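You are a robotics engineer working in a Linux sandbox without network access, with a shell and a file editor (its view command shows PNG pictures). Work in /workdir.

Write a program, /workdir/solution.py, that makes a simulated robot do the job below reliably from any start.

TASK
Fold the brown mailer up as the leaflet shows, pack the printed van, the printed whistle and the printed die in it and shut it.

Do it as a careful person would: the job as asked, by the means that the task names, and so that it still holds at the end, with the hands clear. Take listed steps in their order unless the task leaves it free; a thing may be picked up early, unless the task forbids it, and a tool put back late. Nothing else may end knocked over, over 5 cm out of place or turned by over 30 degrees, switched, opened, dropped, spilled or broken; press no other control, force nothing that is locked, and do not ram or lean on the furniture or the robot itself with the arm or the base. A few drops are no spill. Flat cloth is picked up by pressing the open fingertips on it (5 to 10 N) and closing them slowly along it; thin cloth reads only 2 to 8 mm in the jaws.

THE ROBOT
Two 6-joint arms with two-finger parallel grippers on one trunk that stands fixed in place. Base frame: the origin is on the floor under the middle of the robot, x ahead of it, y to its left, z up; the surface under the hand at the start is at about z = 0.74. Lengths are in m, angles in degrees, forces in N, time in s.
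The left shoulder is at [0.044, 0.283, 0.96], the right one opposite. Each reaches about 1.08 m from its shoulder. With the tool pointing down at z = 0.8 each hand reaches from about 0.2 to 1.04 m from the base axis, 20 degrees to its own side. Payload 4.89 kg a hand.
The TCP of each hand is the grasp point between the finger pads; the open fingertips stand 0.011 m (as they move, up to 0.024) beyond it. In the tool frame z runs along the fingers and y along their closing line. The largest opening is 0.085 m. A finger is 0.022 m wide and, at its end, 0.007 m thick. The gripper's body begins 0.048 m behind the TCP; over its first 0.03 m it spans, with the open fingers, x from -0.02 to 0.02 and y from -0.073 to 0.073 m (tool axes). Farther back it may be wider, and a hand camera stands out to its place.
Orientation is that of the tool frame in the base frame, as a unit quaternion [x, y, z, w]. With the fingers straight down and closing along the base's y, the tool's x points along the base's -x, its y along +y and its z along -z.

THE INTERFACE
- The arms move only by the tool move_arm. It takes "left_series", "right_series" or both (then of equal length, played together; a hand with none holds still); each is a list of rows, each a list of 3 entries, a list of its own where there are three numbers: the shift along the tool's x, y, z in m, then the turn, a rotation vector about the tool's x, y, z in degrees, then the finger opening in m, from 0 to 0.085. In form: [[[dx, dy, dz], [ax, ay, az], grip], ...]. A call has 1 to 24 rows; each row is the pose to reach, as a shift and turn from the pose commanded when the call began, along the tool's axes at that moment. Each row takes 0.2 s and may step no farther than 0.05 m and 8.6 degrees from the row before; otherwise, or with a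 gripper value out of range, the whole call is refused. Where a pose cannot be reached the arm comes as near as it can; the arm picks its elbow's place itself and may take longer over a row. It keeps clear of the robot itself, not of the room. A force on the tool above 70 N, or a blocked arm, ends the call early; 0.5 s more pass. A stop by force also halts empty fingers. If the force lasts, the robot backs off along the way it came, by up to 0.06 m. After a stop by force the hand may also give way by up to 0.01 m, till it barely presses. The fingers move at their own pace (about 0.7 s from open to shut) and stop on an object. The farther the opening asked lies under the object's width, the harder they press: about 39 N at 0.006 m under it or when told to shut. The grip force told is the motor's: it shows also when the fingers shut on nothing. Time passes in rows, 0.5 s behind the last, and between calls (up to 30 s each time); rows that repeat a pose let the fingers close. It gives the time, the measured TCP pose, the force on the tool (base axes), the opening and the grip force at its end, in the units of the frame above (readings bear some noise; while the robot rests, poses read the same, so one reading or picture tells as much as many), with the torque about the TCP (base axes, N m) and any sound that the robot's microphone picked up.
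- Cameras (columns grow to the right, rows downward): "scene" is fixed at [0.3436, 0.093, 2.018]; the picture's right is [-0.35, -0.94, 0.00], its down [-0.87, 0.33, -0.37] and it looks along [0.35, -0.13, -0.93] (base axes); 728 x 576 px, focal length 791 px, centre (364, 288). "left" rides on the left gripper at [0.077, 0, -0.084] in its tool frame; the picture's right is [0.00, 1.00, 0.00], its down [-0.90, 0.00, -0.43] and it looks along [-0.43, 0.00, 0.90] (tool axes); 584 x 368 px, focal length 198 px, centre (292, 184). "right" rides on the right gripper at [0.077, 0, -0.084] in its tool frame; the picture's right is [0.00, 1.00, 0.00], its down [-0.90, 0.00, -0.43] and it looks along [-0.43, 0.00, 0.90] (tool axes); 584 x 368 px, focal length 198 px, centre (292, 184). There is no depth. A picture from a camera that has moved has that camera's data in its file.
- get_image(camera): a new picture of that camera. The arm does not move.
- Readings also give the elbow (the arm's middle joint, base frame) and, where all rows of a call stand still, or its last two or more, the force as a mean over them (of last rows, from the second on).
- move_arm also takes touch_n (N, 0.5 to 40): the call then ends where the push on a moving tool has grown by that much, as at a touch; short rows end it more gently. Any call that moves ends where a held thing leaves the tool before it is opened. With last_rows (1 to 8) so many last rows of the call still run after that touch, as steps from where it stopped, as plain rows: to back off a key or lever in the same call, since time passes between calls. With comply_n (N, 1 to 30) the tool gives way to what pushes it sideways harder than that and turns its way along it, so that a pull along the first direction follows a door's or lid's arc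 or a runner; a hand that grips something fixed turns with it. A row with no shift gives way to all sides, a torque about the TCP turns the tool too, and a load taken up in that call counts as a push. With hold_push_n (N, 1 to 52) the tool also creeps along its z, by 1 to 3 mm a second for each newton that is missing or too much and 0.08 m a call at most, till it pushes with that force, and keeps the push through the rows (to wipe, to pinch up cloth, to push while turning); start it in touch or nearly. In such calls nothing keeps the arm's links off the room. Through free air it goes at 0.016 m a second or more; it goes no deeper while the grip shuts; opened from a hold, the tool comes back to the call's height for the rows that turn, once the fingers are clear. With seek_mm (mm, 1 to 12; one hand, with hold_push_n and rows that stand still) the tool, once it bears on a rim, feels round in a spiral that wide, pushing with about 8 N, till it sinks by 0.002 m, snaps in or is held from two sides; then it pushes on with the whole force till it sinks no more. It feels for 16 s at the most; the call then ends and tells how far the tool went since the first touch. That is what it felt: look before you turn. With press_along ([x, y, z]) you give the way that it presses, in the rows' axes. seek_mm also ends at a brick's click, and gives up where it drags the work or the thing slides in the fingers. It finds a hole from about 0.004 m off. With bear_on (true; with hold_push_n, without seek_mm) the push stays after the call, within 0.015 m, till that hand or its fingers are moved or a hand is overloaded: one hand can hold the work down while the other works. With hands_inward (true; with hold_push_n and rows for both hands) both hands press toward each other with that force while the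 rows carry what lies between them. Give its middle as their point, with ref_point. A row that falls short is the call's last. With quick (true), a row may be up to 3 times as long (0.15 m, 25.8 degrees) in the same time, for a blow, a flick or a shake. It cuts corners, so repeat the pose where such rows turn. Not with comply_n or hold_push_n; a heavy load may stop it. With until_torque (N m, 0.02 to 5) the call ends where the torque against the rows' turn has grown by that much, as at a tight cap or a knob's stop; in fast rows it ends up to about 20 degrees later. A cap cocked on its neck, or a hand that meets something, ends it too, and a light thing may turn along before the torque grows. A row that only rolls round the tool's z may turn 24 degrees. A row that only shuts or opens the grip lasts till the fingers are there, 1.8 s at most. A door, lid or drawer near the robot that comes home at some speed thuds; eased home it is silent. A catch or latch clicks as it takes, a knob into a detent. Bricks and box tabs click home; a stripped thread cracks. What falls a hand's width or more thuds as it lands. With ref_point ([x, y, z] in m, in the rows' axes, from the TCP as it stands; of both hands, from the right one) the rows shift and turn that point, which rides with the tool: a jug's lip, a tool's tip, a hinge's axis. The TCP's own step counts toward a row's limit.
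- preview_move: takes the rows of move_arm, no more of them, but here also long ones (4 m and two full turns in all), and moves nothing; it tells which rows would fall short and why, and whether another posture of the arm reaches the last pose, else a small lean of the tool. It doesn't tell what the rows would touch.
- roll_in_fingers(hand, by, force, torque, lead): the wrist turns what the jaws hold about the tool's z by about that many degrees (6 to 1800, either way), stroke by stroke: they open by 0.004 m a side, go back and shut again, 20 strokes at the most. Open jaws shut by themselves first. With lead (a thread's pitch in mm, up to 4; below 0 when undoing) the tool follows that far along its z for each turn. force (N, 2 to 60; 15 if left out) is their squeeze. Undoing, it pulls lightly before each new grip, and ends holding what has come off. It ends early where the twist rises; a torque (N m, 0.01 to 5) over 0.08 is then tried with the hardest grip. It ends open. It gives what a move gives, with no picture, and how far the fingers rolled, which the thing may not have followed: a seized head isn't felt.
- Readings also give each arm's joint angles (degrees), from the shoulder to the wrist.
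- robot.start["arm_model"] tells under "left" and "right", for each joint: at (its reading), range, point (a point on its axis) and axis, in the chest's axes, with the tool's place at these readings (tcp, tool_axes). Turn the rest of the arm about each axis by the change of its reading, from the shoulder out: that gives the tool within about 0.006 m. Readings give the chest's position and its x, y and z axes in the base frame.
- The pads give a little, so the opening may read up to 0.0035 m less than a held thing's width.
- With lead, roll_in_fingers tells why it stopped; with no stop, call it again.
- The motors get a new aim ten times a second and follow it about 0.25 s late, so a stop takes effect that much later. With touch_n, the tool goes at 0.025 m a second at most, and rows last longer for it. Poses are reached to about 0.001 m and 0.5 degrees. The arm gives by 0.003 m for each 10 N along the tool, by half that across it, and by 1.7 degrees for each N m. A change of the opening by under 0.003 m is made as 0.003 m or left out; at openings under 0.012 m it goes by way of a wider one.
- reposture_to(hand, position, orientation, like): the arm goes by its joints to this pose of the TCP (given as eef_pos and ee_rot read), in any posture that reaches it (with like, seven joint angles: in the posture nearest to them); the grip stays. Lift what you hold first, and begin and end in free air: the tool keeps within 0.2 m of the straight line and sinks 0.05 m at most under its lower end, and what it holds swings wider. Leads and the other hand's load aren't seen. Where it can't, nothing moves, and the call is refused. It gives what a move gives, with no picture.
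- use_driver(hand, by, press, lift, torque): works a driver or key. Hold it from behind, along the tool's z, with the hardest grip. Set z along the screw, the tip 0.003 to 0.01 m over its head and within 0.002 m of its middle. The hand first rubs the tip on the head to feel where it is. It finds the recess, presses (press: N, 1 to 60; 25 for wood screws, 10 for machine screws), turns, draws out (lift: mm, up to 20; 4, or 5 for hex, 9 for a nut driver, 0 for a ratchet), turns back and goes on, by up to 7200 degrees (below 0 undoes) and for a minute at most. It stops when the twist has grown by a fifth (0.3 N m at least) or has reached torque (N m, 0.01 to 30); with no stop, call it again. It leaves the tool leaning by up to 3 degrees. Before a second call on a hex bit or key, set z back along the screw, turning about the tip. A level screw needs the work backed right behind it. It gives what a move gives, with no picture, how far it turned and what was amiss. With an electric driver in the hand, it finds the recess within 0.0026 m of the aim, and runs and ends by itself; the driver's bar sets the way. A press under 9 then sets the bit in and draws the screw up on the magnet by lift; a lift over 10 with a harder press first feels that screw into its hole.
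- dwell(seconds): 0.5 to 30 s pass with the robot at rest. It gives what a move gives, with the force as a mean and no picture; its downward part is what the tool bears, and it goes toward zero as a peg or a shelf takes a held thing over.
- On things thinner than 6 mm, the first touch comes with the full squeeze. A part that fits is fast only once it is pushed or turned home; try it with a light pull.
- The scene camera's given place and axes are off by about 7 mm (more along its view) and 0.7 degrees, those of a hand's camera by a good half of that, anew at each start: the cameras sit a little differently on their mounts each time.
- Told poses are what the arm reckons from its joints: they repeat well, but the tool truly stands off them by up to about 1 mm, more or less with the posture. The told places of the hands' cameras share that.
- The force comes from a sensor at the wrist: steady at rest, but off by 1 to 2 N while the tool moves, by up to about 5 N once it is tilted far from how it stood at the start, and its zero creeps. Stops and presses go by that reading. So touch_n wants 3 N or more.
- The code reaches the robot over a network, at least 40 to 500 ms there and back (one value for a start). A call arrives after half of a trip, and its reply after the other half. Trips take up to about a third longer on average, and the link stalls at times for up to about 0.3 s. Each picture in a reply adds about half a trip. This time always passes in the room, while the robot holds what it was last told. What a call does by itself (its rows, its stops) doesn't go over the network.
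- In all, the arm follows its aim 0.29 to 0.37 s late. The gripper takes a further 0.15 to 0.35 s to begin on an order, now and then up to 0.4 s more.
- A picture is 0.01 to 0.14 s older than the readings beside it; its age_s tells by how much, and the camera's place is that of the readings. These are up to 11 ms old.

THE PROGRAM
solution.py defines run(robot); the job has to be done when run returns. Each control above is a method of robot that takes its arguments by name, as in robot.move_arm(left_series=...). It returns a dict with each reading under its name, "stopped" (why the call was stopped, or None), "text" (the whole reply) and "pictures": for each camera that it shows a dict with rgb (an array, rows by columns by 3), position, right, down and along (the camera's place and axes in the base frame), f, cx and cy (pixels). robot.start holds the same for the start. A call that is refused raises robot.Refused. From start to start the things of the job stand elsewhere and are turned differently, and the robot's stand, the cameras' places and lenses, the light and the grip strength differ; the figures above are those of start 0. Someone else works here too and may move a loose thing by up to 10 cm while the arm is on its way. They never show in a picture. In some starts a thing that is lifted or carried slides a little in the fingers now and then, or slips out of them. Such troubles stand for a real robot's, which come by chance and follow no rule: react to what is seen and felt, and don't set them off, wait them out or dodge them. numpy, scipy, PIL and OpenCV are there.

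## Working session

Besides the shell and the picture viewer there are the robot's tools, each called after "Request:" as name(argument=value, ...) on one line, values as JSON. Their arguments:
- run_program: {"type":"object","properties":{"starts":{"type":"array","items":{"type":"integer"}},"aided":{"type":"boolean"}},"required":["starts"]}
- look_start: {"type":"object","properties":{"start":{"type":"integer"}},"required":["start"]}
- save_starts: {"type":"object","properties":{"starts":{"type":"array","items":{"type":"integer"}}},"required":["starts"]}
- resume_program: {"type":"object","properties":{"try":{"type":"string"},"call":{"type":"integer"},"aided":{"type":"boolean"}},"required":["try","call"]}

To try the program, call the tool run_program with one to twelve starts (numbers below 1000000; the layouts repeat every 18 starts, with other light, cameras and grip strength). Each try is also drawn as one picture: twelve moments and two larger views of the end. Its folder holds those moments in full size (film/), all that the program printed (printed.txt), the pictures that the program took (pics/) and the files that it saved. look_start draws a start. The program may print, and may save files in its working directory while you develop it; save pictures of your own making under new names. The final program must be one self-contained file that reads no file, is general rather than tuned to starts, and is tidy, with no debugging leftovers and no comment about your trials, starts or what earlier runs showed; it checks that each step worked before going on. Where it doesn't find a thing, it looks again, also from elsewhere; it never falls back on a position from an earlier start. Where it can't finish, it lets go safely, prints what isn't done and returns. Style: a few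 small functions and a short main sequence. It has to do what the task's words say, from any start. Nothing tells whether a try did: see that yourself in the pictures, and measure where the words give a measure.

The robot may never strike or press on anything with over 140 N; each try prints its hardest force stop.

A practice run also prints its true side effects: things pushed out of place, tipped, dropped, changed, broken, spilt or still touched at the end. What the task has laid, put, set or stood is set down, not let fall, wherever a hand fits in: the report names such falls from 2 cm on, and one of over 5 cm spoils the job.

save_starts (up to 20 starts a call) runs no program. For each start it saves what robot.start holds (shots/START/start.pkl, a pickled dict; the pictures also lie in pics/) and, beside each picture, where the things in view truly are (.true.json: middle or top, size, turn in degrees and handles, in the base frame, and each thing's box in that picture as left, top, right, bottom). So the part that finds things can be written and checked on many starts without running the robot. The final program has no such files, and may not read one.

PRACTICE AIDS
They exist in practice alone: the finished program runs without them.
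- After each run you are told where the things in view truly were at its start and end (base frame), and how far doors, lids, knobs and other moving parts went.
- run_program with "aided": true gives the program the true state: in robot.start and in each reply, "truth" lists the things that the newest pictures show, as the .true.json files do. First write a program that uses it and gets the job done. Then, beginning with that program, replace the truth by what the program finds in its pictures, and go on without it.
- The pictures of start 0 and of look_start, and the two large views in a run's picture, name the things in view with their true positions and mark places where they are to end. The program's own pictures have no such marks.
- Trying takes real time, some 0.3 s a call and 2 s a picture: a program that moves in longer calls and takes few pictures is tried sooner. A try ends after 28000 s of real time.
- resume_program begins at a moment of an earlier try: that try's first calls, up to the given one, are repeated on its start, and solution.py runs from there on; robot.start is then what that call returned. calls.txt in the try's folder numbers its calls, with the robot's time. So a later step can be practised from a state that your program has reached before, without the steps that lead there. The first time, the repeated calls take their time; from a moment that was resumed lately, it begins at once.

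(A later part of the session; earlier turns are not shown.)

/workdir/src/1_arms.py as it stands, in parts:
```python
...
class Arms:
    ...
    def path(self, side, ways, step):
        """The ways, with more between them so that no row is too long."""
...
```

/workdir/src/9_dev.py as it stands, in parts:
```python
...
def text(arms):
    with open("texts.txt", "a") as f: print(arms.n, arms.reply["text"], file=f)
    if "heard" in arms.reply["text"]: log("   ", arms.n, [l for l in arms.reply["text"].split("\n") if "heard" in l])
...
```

```bash
cd /workdir; cat > dev/packed.py <<'E'
import sys,glob,os,re
from PIL import Image,ImageDraw
dirs=sorted(glob.glob(f'runs/{sys.argv[1]}_start*'))
W,H=584,368
out=Image.new('RGB',(3*W,((len(dirs)*2+2)//3)*H))
k=0
for d in dirs:
    sc=sorted(glob.glob(d+'/pics/*_scene.png'))
    # last five scene pics: packed, wing, wing, tuck, shut
    for idx in (-5,-1):
        n=int(os.path.basename(sc[idx])[:3])
        if idx==-5:
            im=Image.open(sc[idx]).convert('RGB').crop((230,200,530,389)).resize((W,H),Image.LANCZOS)
        else:
            im=Image.open(f'{d}/pics/{n+2:03d}_right.png').convert('RGB')
        ImageDraw.Draw(im).text((5,5),f'{d} {n}',fill=(255,255,0))
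        out.paste(im,((k%3)*W,(k//3)*H));k+=1
out.save('/tmp/packed.png')
E
python dev/packed.py 069; sed -n 318,385p runs/069_start108442/calls.txt | tr '\n' ';'
```

```text
318 662.7 s move_arm;319 662.9 s get_image;320 663.9 s move_arm;321 665.7 s move_arm;322 667.4 s move_arm;323 670.0 s move_arm;324 672.8 s move_arm;325 675.0 s move_arm;326 678.8 s move_arm;327 678.9 s get_image;328 679.1 s get_image;329 679.4 s get_image;330 685.8 s move_arm;331 687.6 s move_arm;332 687.8 s get_image;333 689.2 s move_arm;334 689.4 s get_image;335 690.5 s move_arm;336 692.2 s move_arm;337 693.9 s move_arm;338 696.3 s move_arm;339 698.3 s move_arm;340 701.1 s move_arm;341 703.3 s move_arm;342 707.9 s move_arm;343 708.0 s get_image;344 708.3 s get_image;345 708.5 s get_image;346 715.1 s move_arm;347 716.9 s move_arm;348 717.0 s get_image;349 718.5 s move_arm;350 718.7 s get_image;351 719.8 s move_arm;352 721.5 s move_arm;353 723.2 s move_arm;354 726.0 s move_arm;355 731.6 s move_arm;356 733.4 s move_arm;357 734.9 s move_arm;358 736.9 s move_arm;359 739.1 s move_arm;360 741.7 s move_arm;361 741.9 s get_image;362 742.1 s get_image;363 742.4 s get_image;364 748.1 s move_arm;365 749.9 s move_arm;366 750.0 s get_image;367 751.7 s move_arm;368 751.8 s get_image;369 752.9 s move_arm;370 754.8 s move_arm;371 756.5 s move_arm;372 759.3 s move_arm;373 764.9 s move_arm;374 766.5 s move_arm;375 768.5 s move_arm;376 770.7 s move_arm;377 773.1 s move_arm;378 773.3 s get_image;379 773.5 s get_image;380 773.8 s get_image;381 780.9 s move_arm;382 783.5 s move_arm;383 786.4 s move_arm;384 791.8 s move_arm;385 796.0 s move_arm;
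```

View /tmp/packed.png

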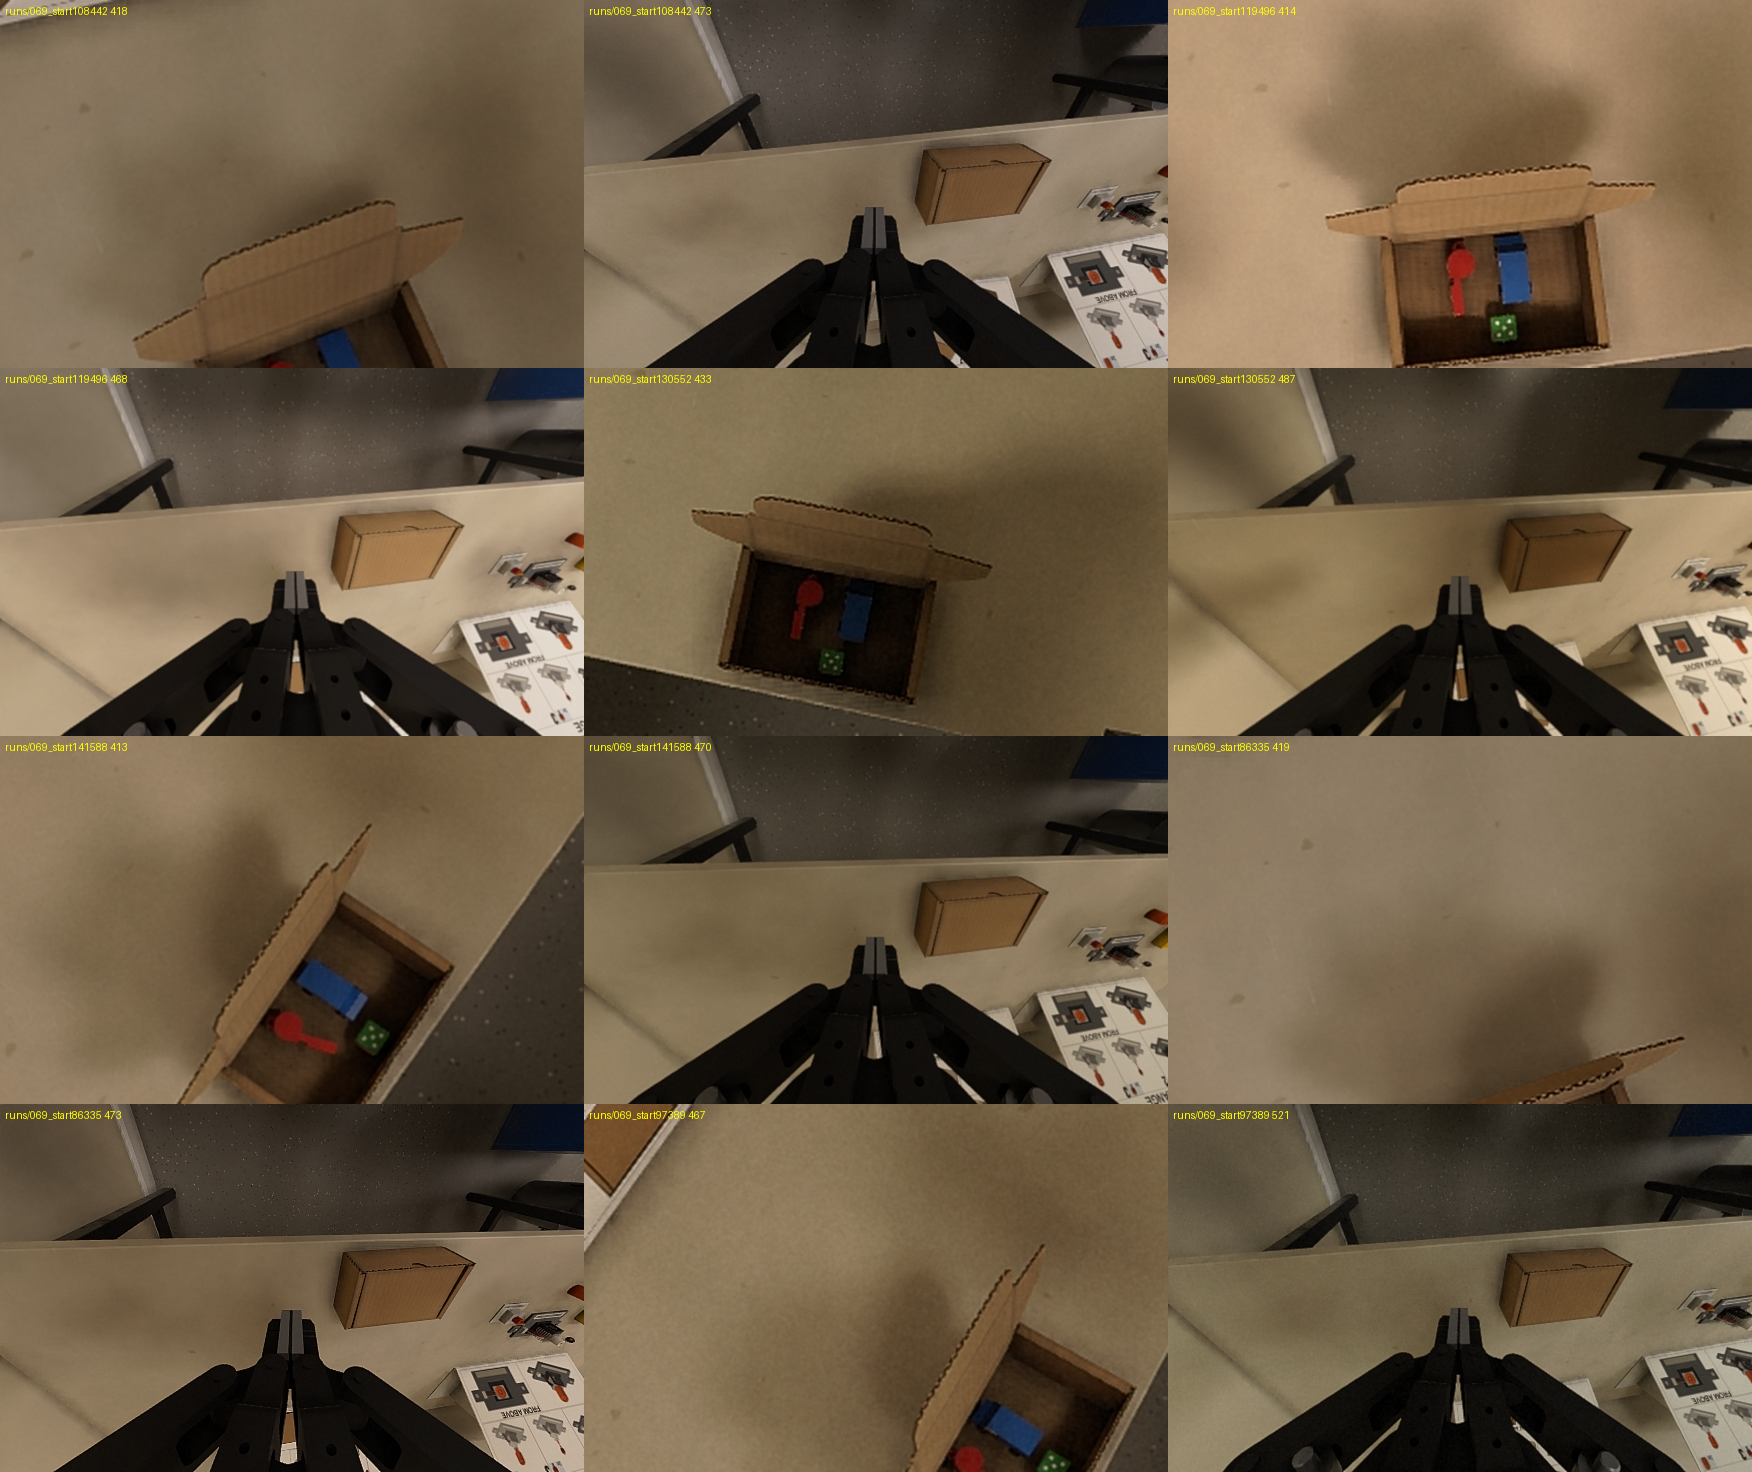

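```bash
cd /workdir; cat > dev/strip.py <<'E'
import sys,glob,os
from PIL import Image,ImageDraw
# scene pictures of the packing phase, whole
items=[]
for spec in sys.argv[1:]:
    d,ns=spec.split(':')
    for n in ns.split(','):
        items.append(glob.glob(f'runs/{d}/pics/{int(n):03d}_*.png')[0])
W,H=560,440
out=Image.new('RGB',(4*W,((len(items)+3)//4)*H))
for k,f in enumerate(items):
    im=Image.open(f).convert('RGB'); im.thumbnail((W,H))
    ImageDraw.Draw(im).text((5,5),f[5:],fill=(255,255,0))
    out.paste(im,((k%4)*W,(k//4)*H))
out.save('/tmp/strip.png')
E
python dev/strip.py 069_start108442:334,352,367,383,401,418 069_start97389:398,413,431,449,467 069_start86335:419
```

```text
(no output)
```

View /tmp/strip.png

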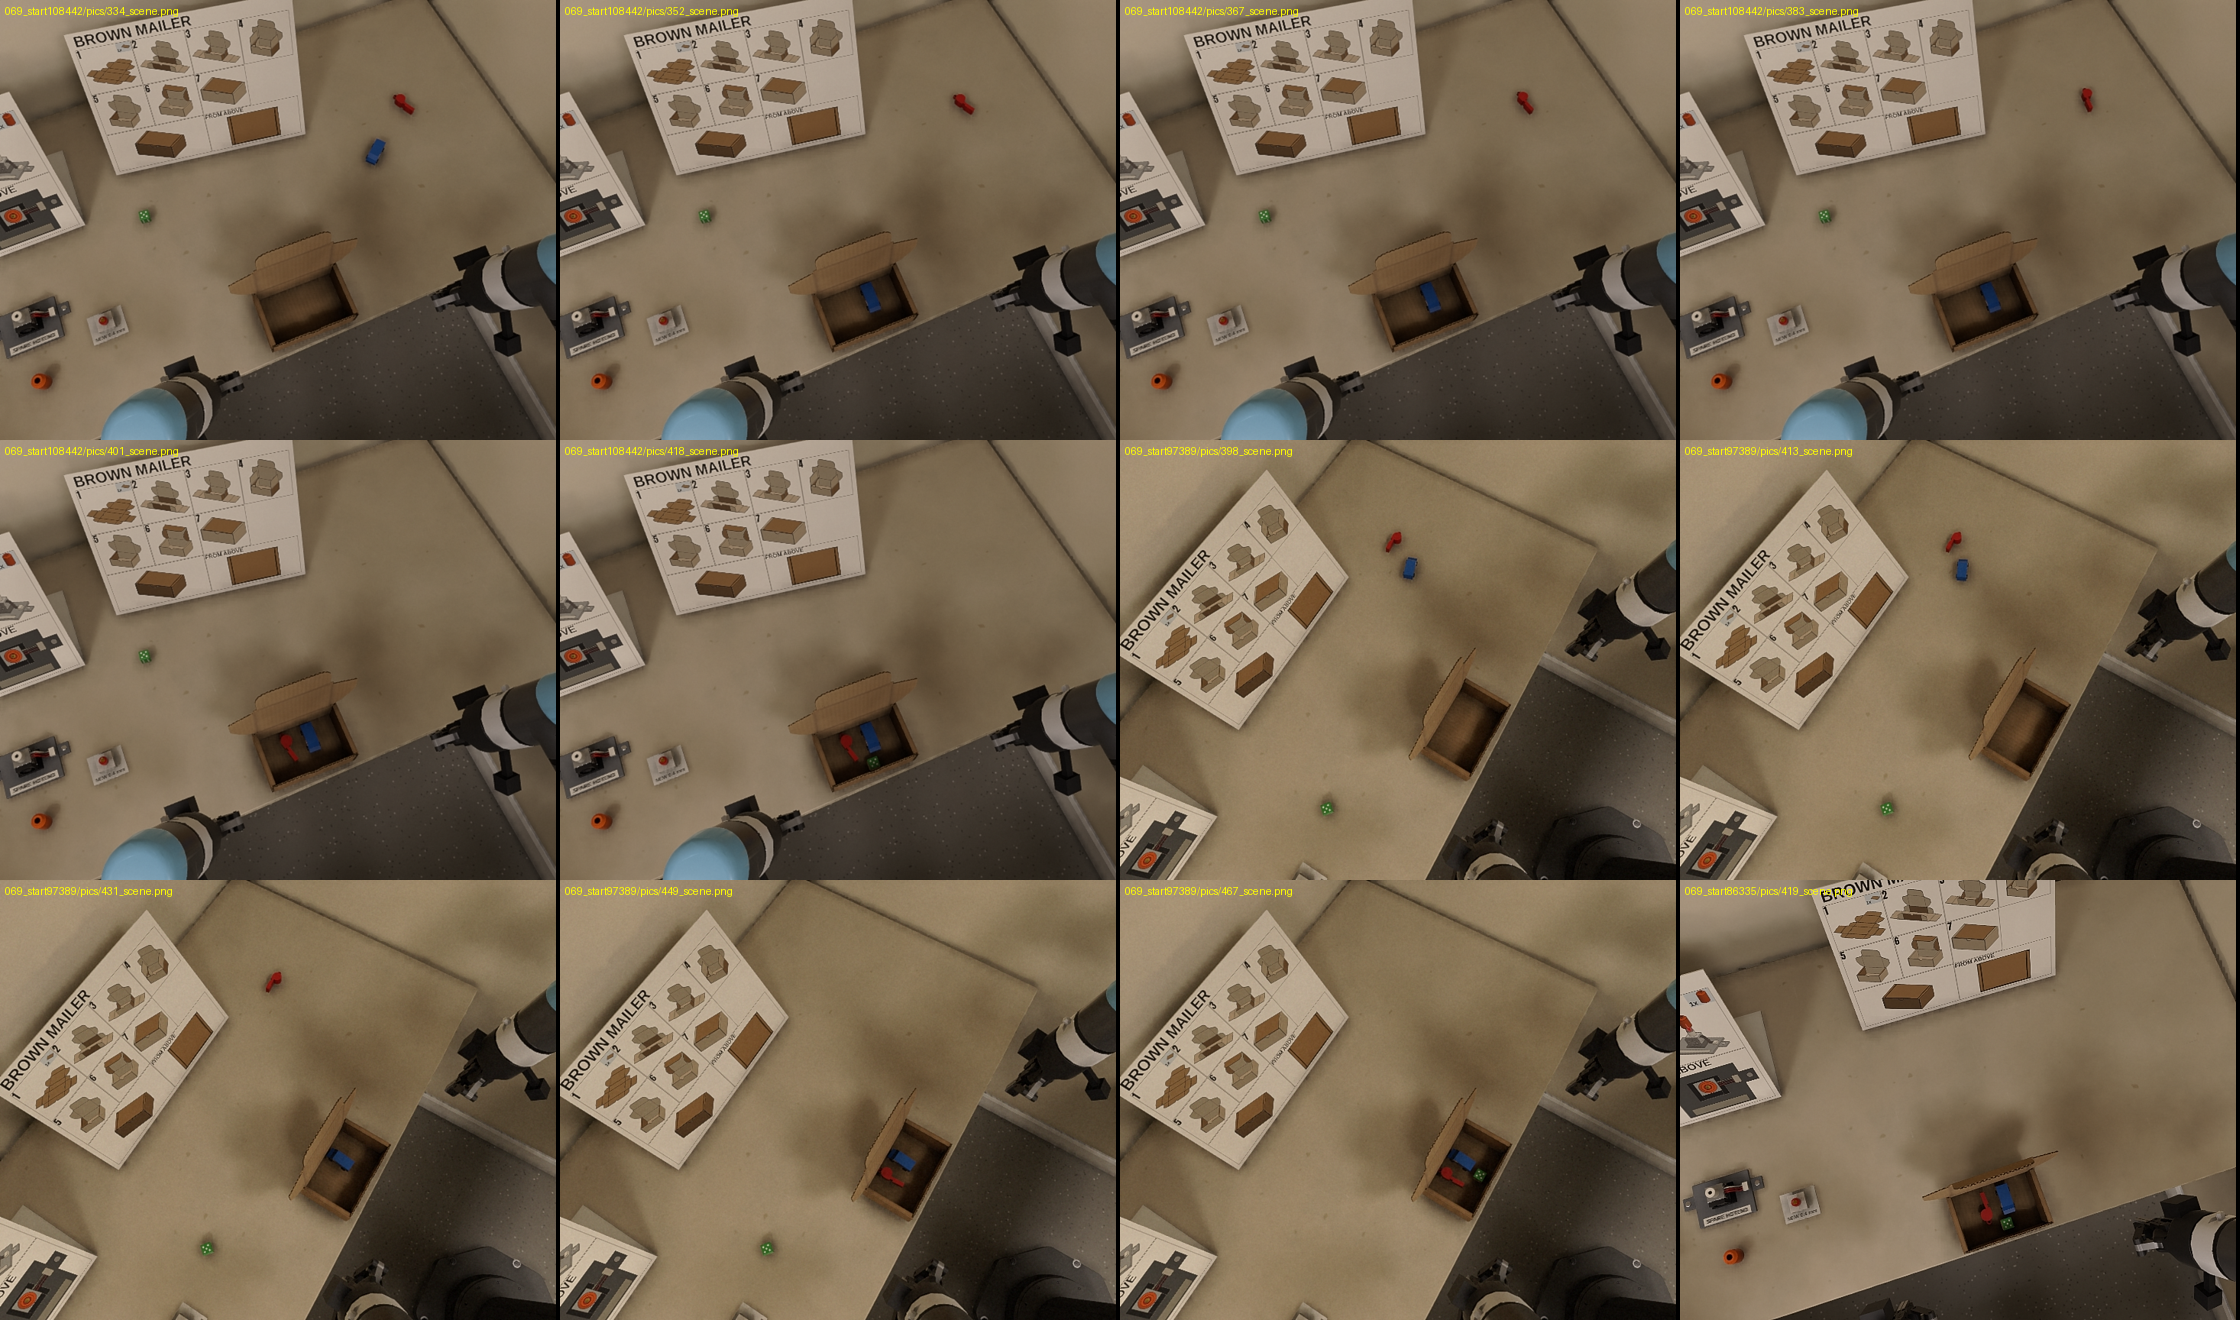

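```bash
cd /workdir; cat mk.sh; cat dev/res2.py; cat src/9_dev.py; cat dev/g2.py; sed -n 305,320p runs/069_start108442/calls.txt | tr '\n' ';'
```

```text
#!/bin/sh
# ./mk.sh [extra file] : development build;  ./mk.sh final : the stripped program
if [ "$1" = final ]; then cat src/[1-5]*.py | grep -v '#dev' > solution.py
else cat src/[1-5]*.py src/9_dev.py ${1:+dev/$1.py} | grep -v "${SKIP:-#dev2}" > solution.py; fi
"""res2.py RUN FIRST_STEP [LAST]: like res.py for a run without a log; prints the call to resume from"""
src=open('/workdir/dev/hyp2.py').read().split("def cases")[0]; exec(src)
def log(*a): pass
d=glob.glob(f'/workdir/runs/{sys.argv[1]}')[0]; first=int(sys.argv[2]); last=int(sys.argv[3]) if len(sys.argv)>3 else 99
P=sorted(glob.glob(d+'/pics/*.png'))[3:]; cam=[p[:-4].split('_')[-1] for p in P]
tri=[i for i in range(len(P)-2) if cam[i:i+3]==['scene','left','right']]
E={c:np.zeros(6) for c in ('scene','left','right')}
def L(i): return load(P[i],E[cam[i]])
# the calibration is the last triple that is followed by a left and a right picture
c=[i for i in tri if cam[i+3:i+5]==['left','right']][-1]
vs=[L(i) for i in range(c,c+5)]
box=fit_mailer(vs[:1],search_mailer(vs[0],{},range(-180,180,5)),{},calibrate=True)[0]
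box=fit_mailer(vs[:3],box,{},calibrate=True)[0]; box=fit_mailer(vs,box,{},calibrate=True)[0]
later=[i for i in tri if i>c]
for k in range(first): i=later[k]; box,seen=recognise([L(i+j) for j in range(3)],box,[states[k+1]]) if k>=first-3 else (box,0)
calls=[l.split() for l in open(d+'/calls.txt')]; images=[int(l[0]) for l in calls if len(l)>3 and l[3]=='get_image']
print("call",images[i+2],box.origin,box.turn,{k:v.round(2) for k,v in E.items()})
open("/workdir/dev/g2.py","w").write(f'''
def run(robot):
    arms = Arms(robot); arms.errors = {{k: np.array(v) for k, v in { {k:v.round(3).tolist() for k,v in E.items()} }.items()}}
    box = Place({box.origin[0]}, {box.origin[1]}, {box.turn}); folds = {{}}; steps = FOLDING + [None] + SHUTTING
    for s in steps[:{first}]: folds.update(s[3] if s else {{}})
    try:
        for s in steps[{first}:{last} + 1]:
            if s: box, folds = work_through(arms, box, folds, [s])
            else: box = pack(arms, box, folds)
        log("DONE")
    except Failed as trouble:
        log("FAILED", arms.n, trouble); arms.views("scene", "left", "right"); arms.withdraw()
''')

np.set_printoptions(suppress=True, linewidth=220)
def log(*a):
    with open("log.txt", "a") as f: print(*a, file=f)
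def text(arms):
    with open("texts.txt", "a") as f: print(arms.n, arms.reply["text"], file=f)
    if "heard" in arms.reply["text"]: log("   ", arms.n, [l for l in arms.reply["text"].split("\n") if "heard" in l])
def note(arms, r):
    for t in r.get("truth", []) or []: arms.T[t["name"].replace("brown mailer ", "")] = dict(t, n=arms.n)
def _views(self, *cameras):
    out = []
    for c in cameras:
        r = self.listen(self.robot.get_image(camera=c)); self.n += 1; note(self, r); ("heard" in r["text"]) and log("    heard in picture", self.n); out.append(View(c, r["pictures"][c], self.errors[c]))
    return out
Arms.views = _views
def truth(arms, name):
    m = arms.T.get("printed " + name); return m and f"true {-m['centre'][1] * 1000:.0f} {m['centre'][0] * 1000:.0f} {m['centre'][2] * 1000 - 740:.0f} {wrap(m['yaw'], 180):.0f} tilt {m['tilt']}"
def state(arms, n):
    m = arms.T.get("brown mailer")
    if not m: return ""
    return " ".join("".join(w[0] for w in k.split()) + f"={t['now']:.0f}" + ("" if t["n"] > n else "?") for k, t in sorted(arms.T.items()) if "now" in t and abs(t["now"]) > 0.5) + \
        f" | {-m['centre'][1] * 1000:.0f} {m['centre'][0] * 1000:.0f} {wrap(m['yaw'] + 90):.0f} tilt {m['tilt']}" + ("" if m["n"] > n else "?")
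def short(k): return k[0] if isinstance(k, str) else "rl"[k[1] < 0] + "".join(w[0] for w in k[0].split())
def report(arms, tag, box, folds, match, views=()):
    log(f"[{arms.n}] t={arms.reply['clock']} SEEN {box.origin[:2].round(1)} {box.turn:.1f} m={match:.2f}", " ".join(f"{short(k)}={v:.0f}" for k, v in folds.items()))
    if arms.T: log("     true", state(arms, arms.n - 3))
def show(arms, side, tag, *cams):
    m = arms.measured(side, arms.aim[side][6])
    log(f"[{arms.n}] {tag} {HANDS[side][0]} {np.round(m[:5])} e={np.round(m[:3] - arms.aim[side][:3], 1)} F={np.round(arms.force(side))} w={arms.gap(side):.1f}", (arms.reply["stopped"] or "")[:40])
    if cams and arms.T and PEEK:
        n = arms.n; arms.views(*cams); log("     ", state(arms, n))
PEEK = True

def run(robot):
    arms = Arms(robot); arms.errors = {k: np.array(v) for k, v in {'scene': [-2.847, -0.001, 8.842, 0.108, -0.745, 0.092], 'left': [0.537, -1.337, -4.945, 0.343, 0.173, -0.044], 'right': [2.605, 0.882, -0.584, -0.094, -0.231, 0.35]}.items()}
    box = Place(18.505282402824196, 650.4289503434908, 1.6098877165223655); folds = {}; steps = FOLDING + [None] + SHUTTING
    for s in steps[:8]: folds.update(s[3] if s else {})
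    try:
        for s in steps[8:10 + 1]:
            if s: box, folds = work_through(arms, box, folds, [s])
            else: box = pack(arms, box, folds)
        log("DONE")
    except Failed as trouble:
        log("FAILED", arms.n, trouble); arms.views("scene", "left", "right"); arms.withdraw()
305 635.5 s move_arm;306 641.1 s move_arm;307 642.5 s move_arm;308 644.1 s move_arm;309 646.1 s move_arm;310 648.3 s move_arm;311 650.5 s move_arm;312 650.6 s get_image;313 650.9 s get_image;314 651.1 s get_image;315 658.4 s move_arm;316 661.1 s move_arm;317 661.2 s get_image;318 662.7 s move_arm;319 662.9 s get_image;320 663.9 s move_arm;
```

```bash
cd /workdir; python dev/strip.py 069_start108442:357,359,372,374,388,390 069_start97389:403,405,418,420
```

```text
(no output)
```

View /tmp/strip.png

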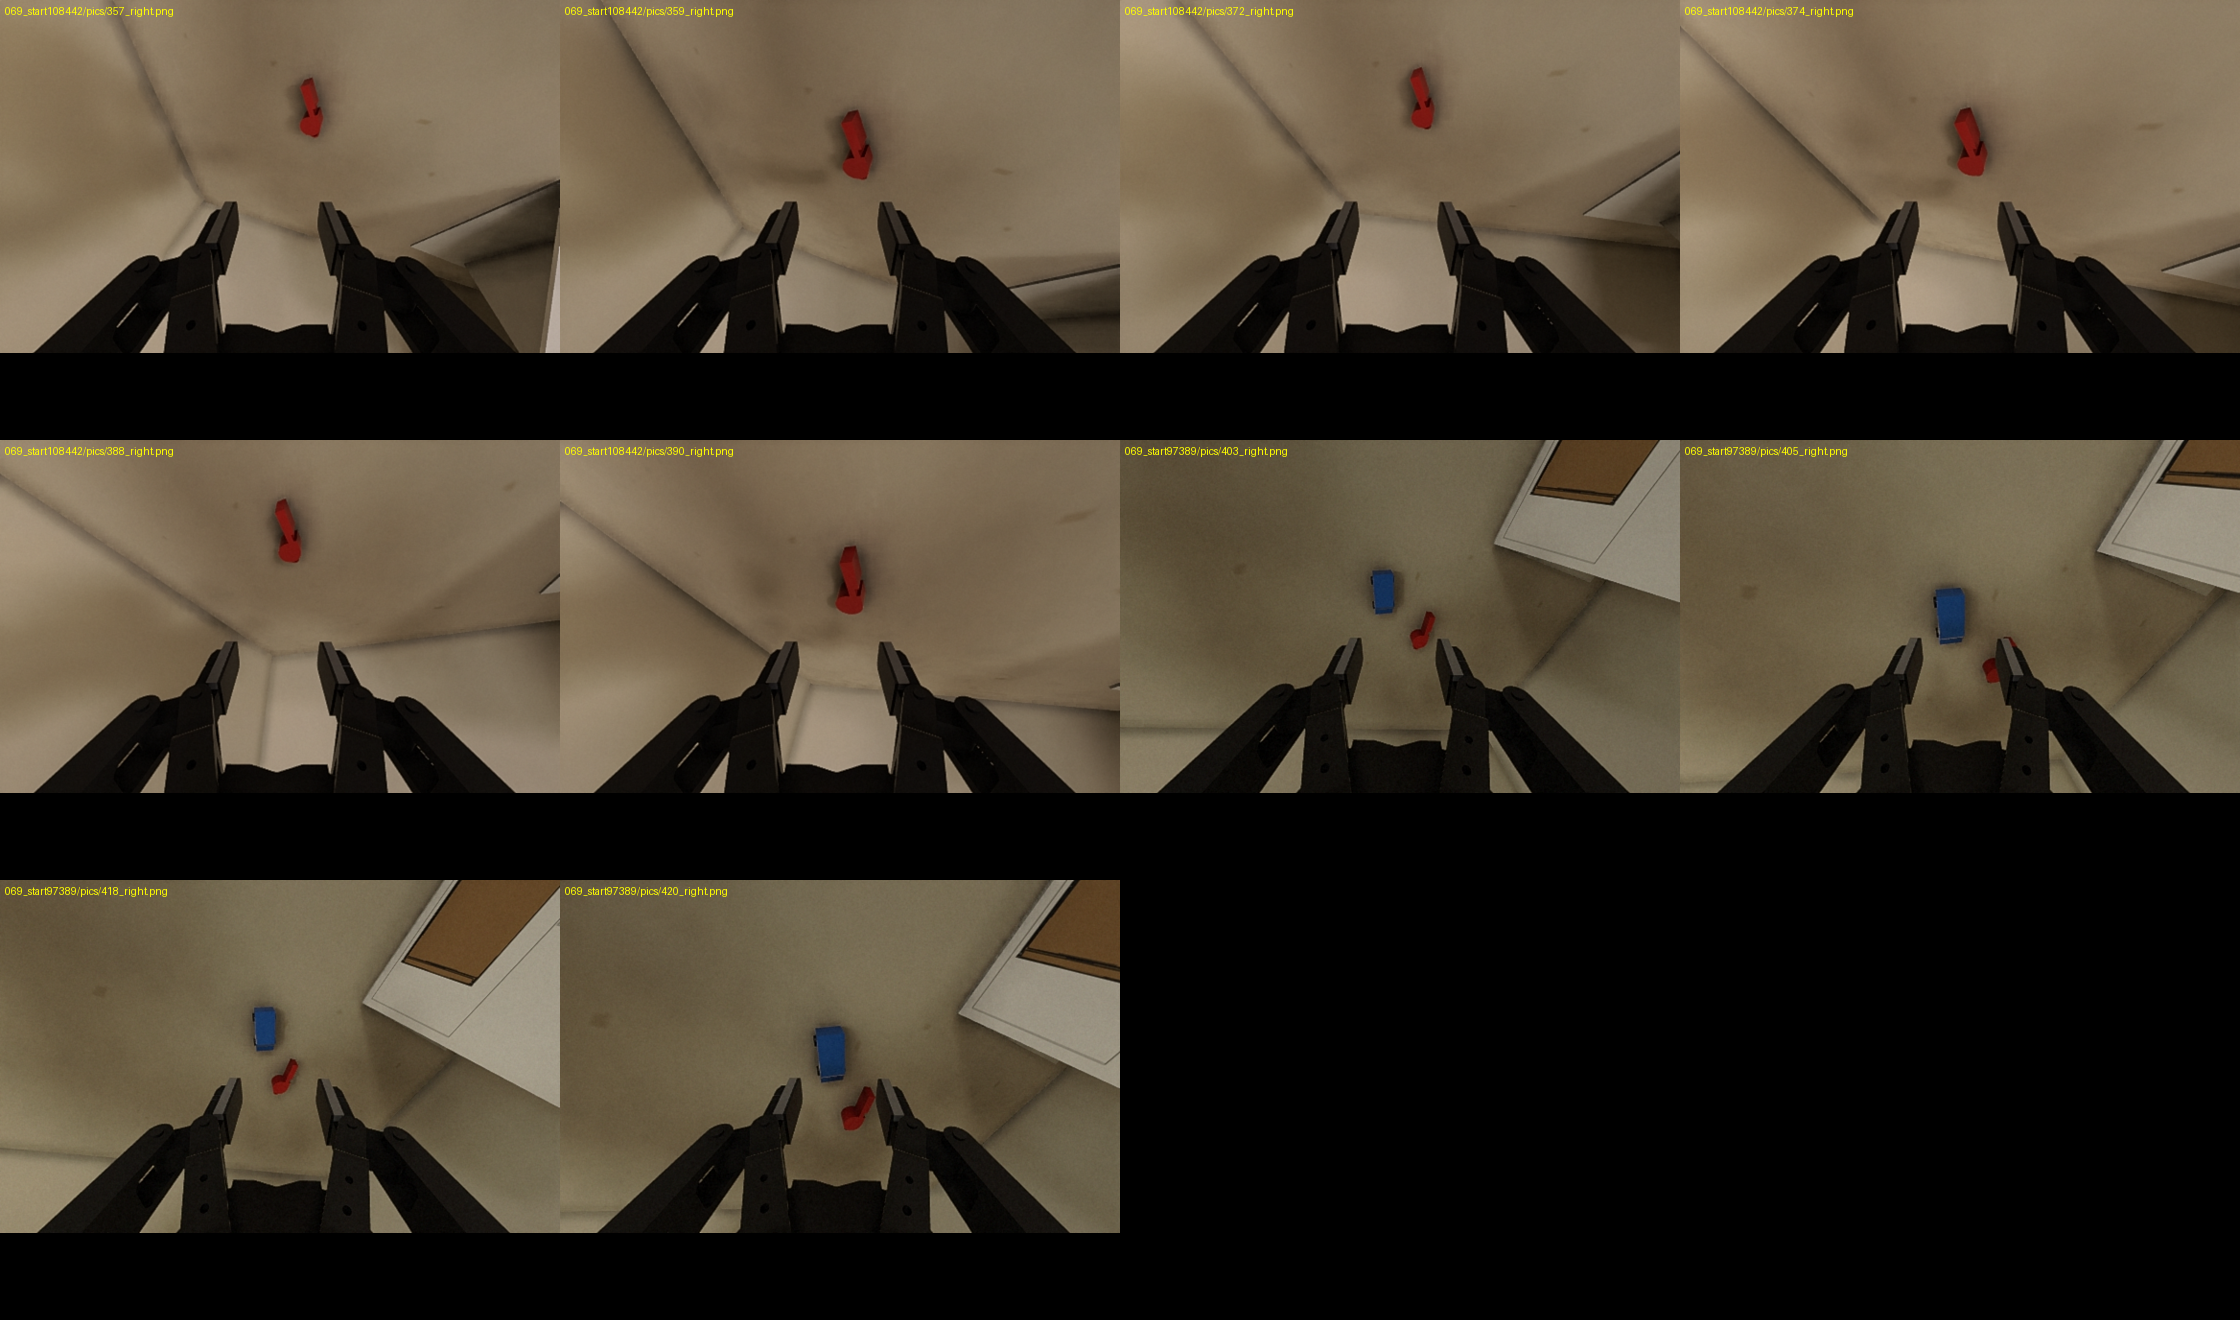

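```bash
cd /workdir; python dev/res2.py 069_start108442 11 11; grep -n '#dev' src/*.py | head -60; ./mk.sh g2
```

```text
call 292 [ 19.8 699.7   0. ] -2.2365434295602995 {'scene': array([ 0.7,  0.1, -2.6,  0.2,  0.3, -0.1]), 'left': array([-1.6, -1.4, -6.5,  0.1, -0. ,  0.2]), 'right': array([ 0.7,  1. ,  4.8, -0.2,  0.1, -0.2])}
src/1_arms.py:111:        self.n, self.T = 0, {}; note(self, robot.start)  #dev
src/1_arms.py:168:            self.n += 1; text(self)  #dev
src/1_arms.py:176:                log("   resumed after", stopped[:60])  #dev
src/1_arms.py:206:            log("   missing", round(missing, 1), np.round(self.force(side) - zero, 1), np.round(self.measured(side, 0)[:3], 1))  #dev2
src/1_arms.py:237:        log("TROUBLE", arms.n, trouble)  #dev
src/2_vision.py:181:    fit_mailer.last = spots, misses(x)  #dev
src/2_vision.py:196:    log("   fits", [round(float(f[1]), 2) for f in fits], [int(f[0]) for f in fits])  #dev
src/2_vision.py:212:    log("   inside?", name, [s[:2].round().tolist() for s in spots if abs(s[0]) < 120 and abs(s[1]) < 90])  #dev
src/2_vision.py:232:    find_item.last = _  #dev
src/3_handling.py:19:        report(arms, "blank", box, {}, hits.mean(), views)  #dev
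src/3_handling.py:30:    report(arms, "calibrated", box, {}, hits.mean()); log("   errors", {k: v.round(2).tolist() for k, v in arms.errors.items()})  #dev
src/3_handling.py:42:            report(arms, "", *found, 1)  #dev
src/3_handling.py:70:        log("   over", name, height, found and (found[0].origin.round(1), round(found[0].turn), round(find_item.last, 1)), truth(arms, name))  #dev
src/3_handling.py:85:    show(arms, side, "gripped")  #dev
src/3_handling.py:97:    show(arms, side, "carried")  #dev
src/3_handling.py:100:        show(arms, side, "down")  #dev
src/3_handling.py:107:    log("   seen", name, found[0].origin.round(), round(found[0].turn))  #dev
src/3_handling.py:149:            log("park", name, found[0].origin.round(), spot)  #dev
src/3_handling.py:199:    report(arms, "hover", box, {}, hits.mean())  #dev
src/3_handling.py:204:            show(arms, 1, "pressing"); show(arms, -1, "pressing")  #dev
src/3_handling.py:206:            show(arms, 1, "slid"); show(arms, -1, "slid")  #dev
src/3_handling.py:214:    log("edge", station.origin[1] - 60)  #dev
src/4_folding.py:48:    show(arms, 1, "raised", "scene")  #dev
src/4_folding.py:54:    show(arms, 1, "up", "scene")  #dev
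src/4_folding.py:56:    show(arms, 1, "root", "scene")  #dev
src/4_folding.py:67:    show(arms, -1, "hold")  #dev
src/4_folding.py:71:    show(arms, 1, "90", "scene")  #dev
src/4_folding.py:73:    show(arms, 1, "top", "scene")  #dev
src/4_folding.py:87:    show(arms, -1, "hold")  #dev
src/4_folding.py:89:    show(arms, 1, "top", "scene")  #dev
src/4_folding.py:98:    show(arms, -box.side, "hold")  #dev
src/4_folding.py:122:    show(arms, side, "top", "scene")  #dev
src/4_folding.py:151:    show(arms, side, "raised", "scene")  #dev
src/4_folding.py:178:    show(arms, -side, "worked", "scene")  #dev
src/4_folding.py:182:    show(arms, side, "pressed", "scene"); show(arms, -side, "pressed")  #dev
src/4_folding.py:193:    show(arms, side, "over", "scene")  #dev
src/4_folding.py:197:    show(arms, side, "rolled", "scene"); show(arms, -side, "rolled")  #dev
src/4_folding.py:203:    show(arms, -side, "eased", "scene")  #dev
src/4_folding.py:205:    show(arms, side, "final", "scene")  #dev
src/4_folding.py:230:    show(arms, -side, "pinched")  #dev
src/4_folding.py:233:    show(arms, side, "top", "scene")  #dev
src/4_folding.py:255:    show(arms, -1, "hold")  #dev
src/4_folding.py:267:    show(arms, 1, "pinched"); show(arms, -1, "holding")  #dev
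src/4_folding.py:271:    show(arms, 1, "bent", "scene"); show(arms, -1, "holding")  #dev
src/4_folding.py:292:    show(arms, 1, "35", "scene"); show(arms, -1, "holding")  #dev
src/4_folding.py:294:    show(arms, 1, "53", "scene"); show(arms, -1, "holding")  #dev
src/4_folding.py:296:    show(arms, 1, "72", "scene")  #dev
src/4_folding.py:298:    show(arms, 1, "home", "scene"); show(arms, -1, "holding")  #dev
src/5_main.py:41:            log("==", name)  #dev
src/5_main.py:73:        log("DONE")  #dev
src/5_main.py:75:        log("FAILED", arms.n, trouble); arms.views("scene", "left", "right")  #dev
```

Request:
resume_program(try="069_start108442", call=292, aided=true)

```text
start 108442: the program ran to its end; ended at 739 s after 72 calls; force stops 0; side effects: none; picture: runs/070_start108442/film.png
truly, at the start (base frame, m): brown mailer middle [0.74, -0.099, 0.741], turned -94.0 degrees; printed van middle [0.954, -0.307, 0.75], turned 129.0 degrees; brown mailer inside top [0.744, -0.1, 0.743], turned -94.0 degrees; printed whistle middle [1.043, -0.427, 0.748], turned 26.0 degrees; printed die middle [1.005, 0.201, 0.75], turned 173.0 degrees; brown mailer right inner wall middle [0.726, -0.275, 0.741], turned to -0.0 degrees (shut 90.0, open 0.0); brown mailer right front ear middle [0.653, -0.195, 0.741], turned to -0.0 degrees (shut 90.0, open 0.0); brown mailer right wall top middle [0.729, -0.244, 0.741], turned to -0.0 degrees (shut 90.0, open 0.0); brown mailer right outer wall middle [0.731, -0.211, 0.741], turned to -0.0 degrees (shut 90.0, open 0.0); brown mailer front wall middle [0.66, -0.093, 0.741], turned to 0.0 degrees (shut 90.0, open 0.0); brown mailer right back ear middle [0.811, -0.207, 0.741], turned to 0.0 degrees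 (shut 90.0, open 0.0); brown mailer left front ear middle [0.669, 0.009, 0.741], turned to -0.0 degrees (shut 90.0, open 0.0); brown mailer back wall middle [0.82, -0.105, 0.741], turned to -0.0 degrees (shut 90.0, open 0.0); brown mailer left inner wall middle [0.753, 0.077, 0.741], turned to -0.0 degrees (shut 90.0, open 0.0); brown mailer right lid wing middle [0.892, -0.204, 0.741], turned to 0.0 degrees (shut 90.0, open 0.0); brown mailer left wall top middle [0.751, 0.045, 0.741], turned to -0.0 degrees (shut 90.0, open 0.0)
truly, at the end (base frame, m): brown mailer middle [0.7, -0.02, 0.741], turned -92.0 degrees; printed van middle [0.715, -0.043, 0.753], turned 178.0 degrees; brown mailer inside top [0.704, -0.021, 0.743], turned -92.0 degrees; printed whistle middle [0.715, -0.001, 0.751], turned 17.0 degrees; printed die middle [0.668, -0.026, 0.753], turned 178.0 degrees; brown mailer left wall top middle [0.702, 0.06, 0.799], turned to 93.9 degrees (shut 90.0, open 0.0); brown mailer right wall top middle [0.697, -0.101, 0.799], turned to 92.9 degrees (shut 90.0, open 0.0); brown mailer left lid wing middle [0.76, 0.071, 0.849], turned to 0.0 degrees (shut 90.0, open 0.0); brown mailer right lid wing middle [0.754, -0.116, 0.849], turned to 0.0 degrees (shut 90.0, open 0.0); brown mailer left outer wall middle [0.702, 0.063, 0.771], turned to 89.5 degrees (shut 90.0, open 0.0); brown mailer right outer wall middle [0.697, -0.104, 0.771], turned to 89.5 degrees (shut 90.0, open 0.0); brown mailer left inner wall middle [0.702, 0.056, 0.771], turned to 85.4 degrees (shut 90.0, open 0.0); brown mailer right inner wall middle [0.697, -0.097, 0.771], turned to 86.4 degrees (shut 90.0, open 0.0); brown mailer tuck flap middle [0.766, -0.023, 0.924], turned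 to -0.6 degrees (shut 90.0, open 0.0); brown mailer front wall middle [0.648, -0.019, 0.77], turned to 89.4 degrees (shut 90.0, open 0.0); brown mailer lid middle [0.757, -0.022, 0.849], turned to -5.6 degrees (shut 90.0, open 0.0)
truly, parts that move: brown mailer right inner wall turns from 90 (shut) to 0 (open) degrees: -0 at the start, -0 to 108.2 on the way, 86.4 at the end; brown mailer right front ear turns from 90 (shut) to 0 (open) degrees: -0 at the start, -69.6 to 166 on the way, 89.4 at the end; brown mailer right wall top turns from 90 (shut) to 0 (open) degrees: -0 at the start, -0 to 95.7 on the way, 92.9 at the end; brown mailer right outer wall turns from 90 (shut) to 0 (open) degrees: -0 at the start, -0 to 90.8 on the way, 89.5 at the end; brown mailer front wall turns from 90 (shut) to 0 (open) degrees: 0 at the start, 0 to 158.7 on the way, 89.4 at the end; brown mailer right back ear turns from 90 (shut) to 0 (open) degrees: 0 at the start, -78.8 to 167.6 on the way, 89.4 at the end; brown mailer left front ear turns from 90 (shut) to 0 (open) degrees: -0 at the start, -69.6 to 167 on the way, 89.4 at the end; brown mailer back wall turns from 90 (shut) to 0 (open) degrees: -0 at the start, -0 to 161.9 on the way, 89.4 at the end
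```

```bash
cd /workdir; cat runs/070_start108442/log.txt | cut -c1-220; grep -n -i "stop\|left the tool\|short" runs/070_start108442/texts.txt | cut -c1-300 | head -30
```

```text
   fits [0.82, 0.82, 0.82] [270, 269, 266]
[4] t=613.9 SEEN [ 19.9 699.6] -2.3 m=1.00 b=90 l=-6 t=-0 rbe=99 lbe=86 f=88 rfe=95 lfe=90 ro=98 ri=90 rt=89 lo=91 li=90 lt=91
     true fw=89 lbe=89 lfe=89 liw=85 low=90 lwt=94 l=-6 rfe=89 riw=86 row=90 rwt=93 tf=-1 | 21 699 -2 tilt 0
   inside? van []
   seen van [307. 953.   0.] -52
   over van 110 (array([308.9, 954.7,   0. ]), -52, 2.3) true 307 954 10 -51 tilt 0
   over van 45 (array([309. , 955.1,   0. ]), -51, 2.7) true 307 954 10 -51 tilt 0
[13] gripped r [310. 954.   7.  -0. -12.] e=[ 0.8 -1.  -0.2] F=[0. 1. 4.] w=22.0 
[15] carried r [ 43. 714.  23.  -1. -14.] e=[ 0.  -0.5 -1. ] F=[-0.  1.  1.] w=22.0 
[16] down r [ 43. 715.  10.  -1. -14.] e=[0. 0. 0.] F=[-0.  1.  1.] w=22.0 stopped in row 1 (right hand): the force
   fits [0.81, 0.82, 0.82] [255, 258, 256]
[22] t=646.2 SEEN [ 19.7 699.9] -2.3 m=1.00 b=90 l=-6 t=0 rbe=97 lbe=83 f=88 rfe=96 lfe=90 ro=98 ri=90 rt=88 lo=91 li=90 lt=90
     true bw=89? fw=89 lbe=89? lfe=89? liw=85 low=90 lwt=94 l=-6 rfe=89? riw=86 row=90 rwt=93 tf=-1 | 21 699 -2 tilt 0
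   inside? van [[23.0, 16.0], [24.0, 16.0], [21.0, 17.0]]
   inside? whistle []
   seen whistle [ 423. 1037.    0.] 6
   over whistle 110 (array([ 422.9, 1040.8,    0. ]), 6, 2.8) true 427 1043 8 26 tilt 0
   over whistle 45 (array([ 423.5, 1040.1,    0. ]), 7, 1.7) true 427 1043 8 26 tilt 0
[31] gripped r [ 422. 1052.   15.  -16.  -20.] e=[-0.5  1.1  3.5] F=[0. 0. 8.] w=9.2 
   fits [0.82, 0.82, 0.82] [265, 263, 263]
[37] t=673.5 SEEN [ 19.7 699.8] -2.3 m=1.00 b=90 l=-6 t=0 rbe=98 lbe=89 f=88 rfe=96 lfe=90 ro=98 ri=90 rt=89 lo=91 li=90 lt=91
     true bw=89? fw=89 lbe=89? lfe=89? liw=85 low=90 lwt=94 l=-6 rfe=89? riw=86 row=90 rwt=93 tf=-1 | 21 699 -2 tilt 0
   inside? van [[23.0, 16.0], [24.0, 16.0], [21.0, 17.0]]
   inside? whistle []
   seen whistle [ 434. 1041.    0.] -11
   over whistle 110 (array([ 434.2, 1044.6,    0. ]), -10, 2.8) true 438 1047 8 10 tilt 0
   over whistle 45 (array([ 434.5, 1044.4,    0. ]), -10, 1.7) true 438 1047 8 10 tilt 0
[46] gripped r [ 436. 1055.   11.  -19.  -20.] e=[ 0.1  1.  -1.4] F=[1. 1. 1.] w=21.6 
[48] carried r [ -0. 723.  24.  -1. -14.] e=[ 1.  -0.5  0.1] F=[-0.  0.  1.] w=21.6 
[49] down r [ -1. 724.  17.  -1. -14.] e=[0. 0. 0.] F=[-0.  1.  2.] w=21.6 stopped in row 1 (right hand): the force
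   fits [0.81, 0.81, 0.81] [257, 254, 251]
[55] t=707.4 SEEN [ 19.7 700.1] -2.3 m=1.00 b=89 l=-6 t=-0 rbe=98 lbe=83 f=88 rfe=97 lfe=84 ro=98 ri=90 rt=88 lo=91 li=90 lt=91
     true bw=89 fw=89 lbe=89? lfe=89? liw=85 low=90 lwt=94 l=-6 rfe=89? riw=86 row=90 rwt=93 tf=-1 | 20 700 -2 tilt 0
   inside? van [[23.0, 16.0], [24.0, 17.0], [21.0, 17.0]]
   inside? whistle [[-22.0, 13.0], [-23.0, 12.0], [-21.0, 12.0]]
   inside? die []
   seen die [-199. 1005.    0.] -18
   over die 110 (array([-200.8, 1006.9,    0. ]), -7, 2.5) true -201 1005 10 -7 tilt 0
   over die 45 (array([-200.9, 1007.7,    0. ]), -8, 2.3) true -201 1005 10 -7 tilt 0
[64] gripped l [-201. 1007.    6.   -0.  -16.] e=[-0.  -0.4 -0.1] F=[0. 1. 1.] w=20.0 
[65] carried l [ 26. 672.  24.  -0.   0.] e=[-0.4 -0.4  0.2] F=[-0. -0.  1.] w=20.0 
[66] down l [ 26. 672.  10.  -0.  -0.] e=[0. 0. 0.] F=[-0. -0.  1.] w=20.0 stopped in row 1 (left hand): the force 
   fits [0.82, 0.82, 0.82] [262, 262, 262]
[72] t=738.7 SEEN [ 19.7 700.1] -2.3 m=1.00 b=89 l=-6 t=-0 rbe=98 lbe=90 f=88 rfe=95 lfe=90 ro=98 ri=90 rt=89 lo=91 li=90 lt=91
     true bw=89? fw=89 lbe=89? lfe=89? liw=85 low=90 lwt=94 l=-6 rfe=89? riw=86 row=90 rwt=93 tf=-1 | 20 700 -2 tilt 0
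   inside? van [[23.0, 16.0], [25.0, 17.0], [21.0, 17.0]]
   inside? whistle [[-22.0, 13.0], [-23.0, 12.0], [-22.0, 13.0]]
   inside? die [[8.0, -29.0]]
DONE
224:stopped in row 1 (right hand): the force on the tool changed by as much as was asked; the commanded pose now lies on the row's line, as far along as the tool got
695:stopped in row 1 (right hand): the force on the tool changed by as much as was asked; the commanded pose now lies on the row's line, as far along as the tool got
941:stopped in row 1 (left hand): the force on the tool changed by as much as was asked; the commanded pose now lies on the row's line, as far along as the tool got
```

```bash
cd /workdir; python dev/res2.py 069_start97389 11 11; ./mk.sh g2
```

```text
call 351 [ 21.4 656.9   0. ] -1.6258807097502768 {'scene': array([ 1. , -1.9,  2.5,  0.7, -0.2, -0.2]), 'left': array([-0.5,  0.1,  5.2,  0. ,  0.1, -0.3]), 'right': array([ 0.9,  2.2, -4. , -0. , -0.4, -0.2])}
```

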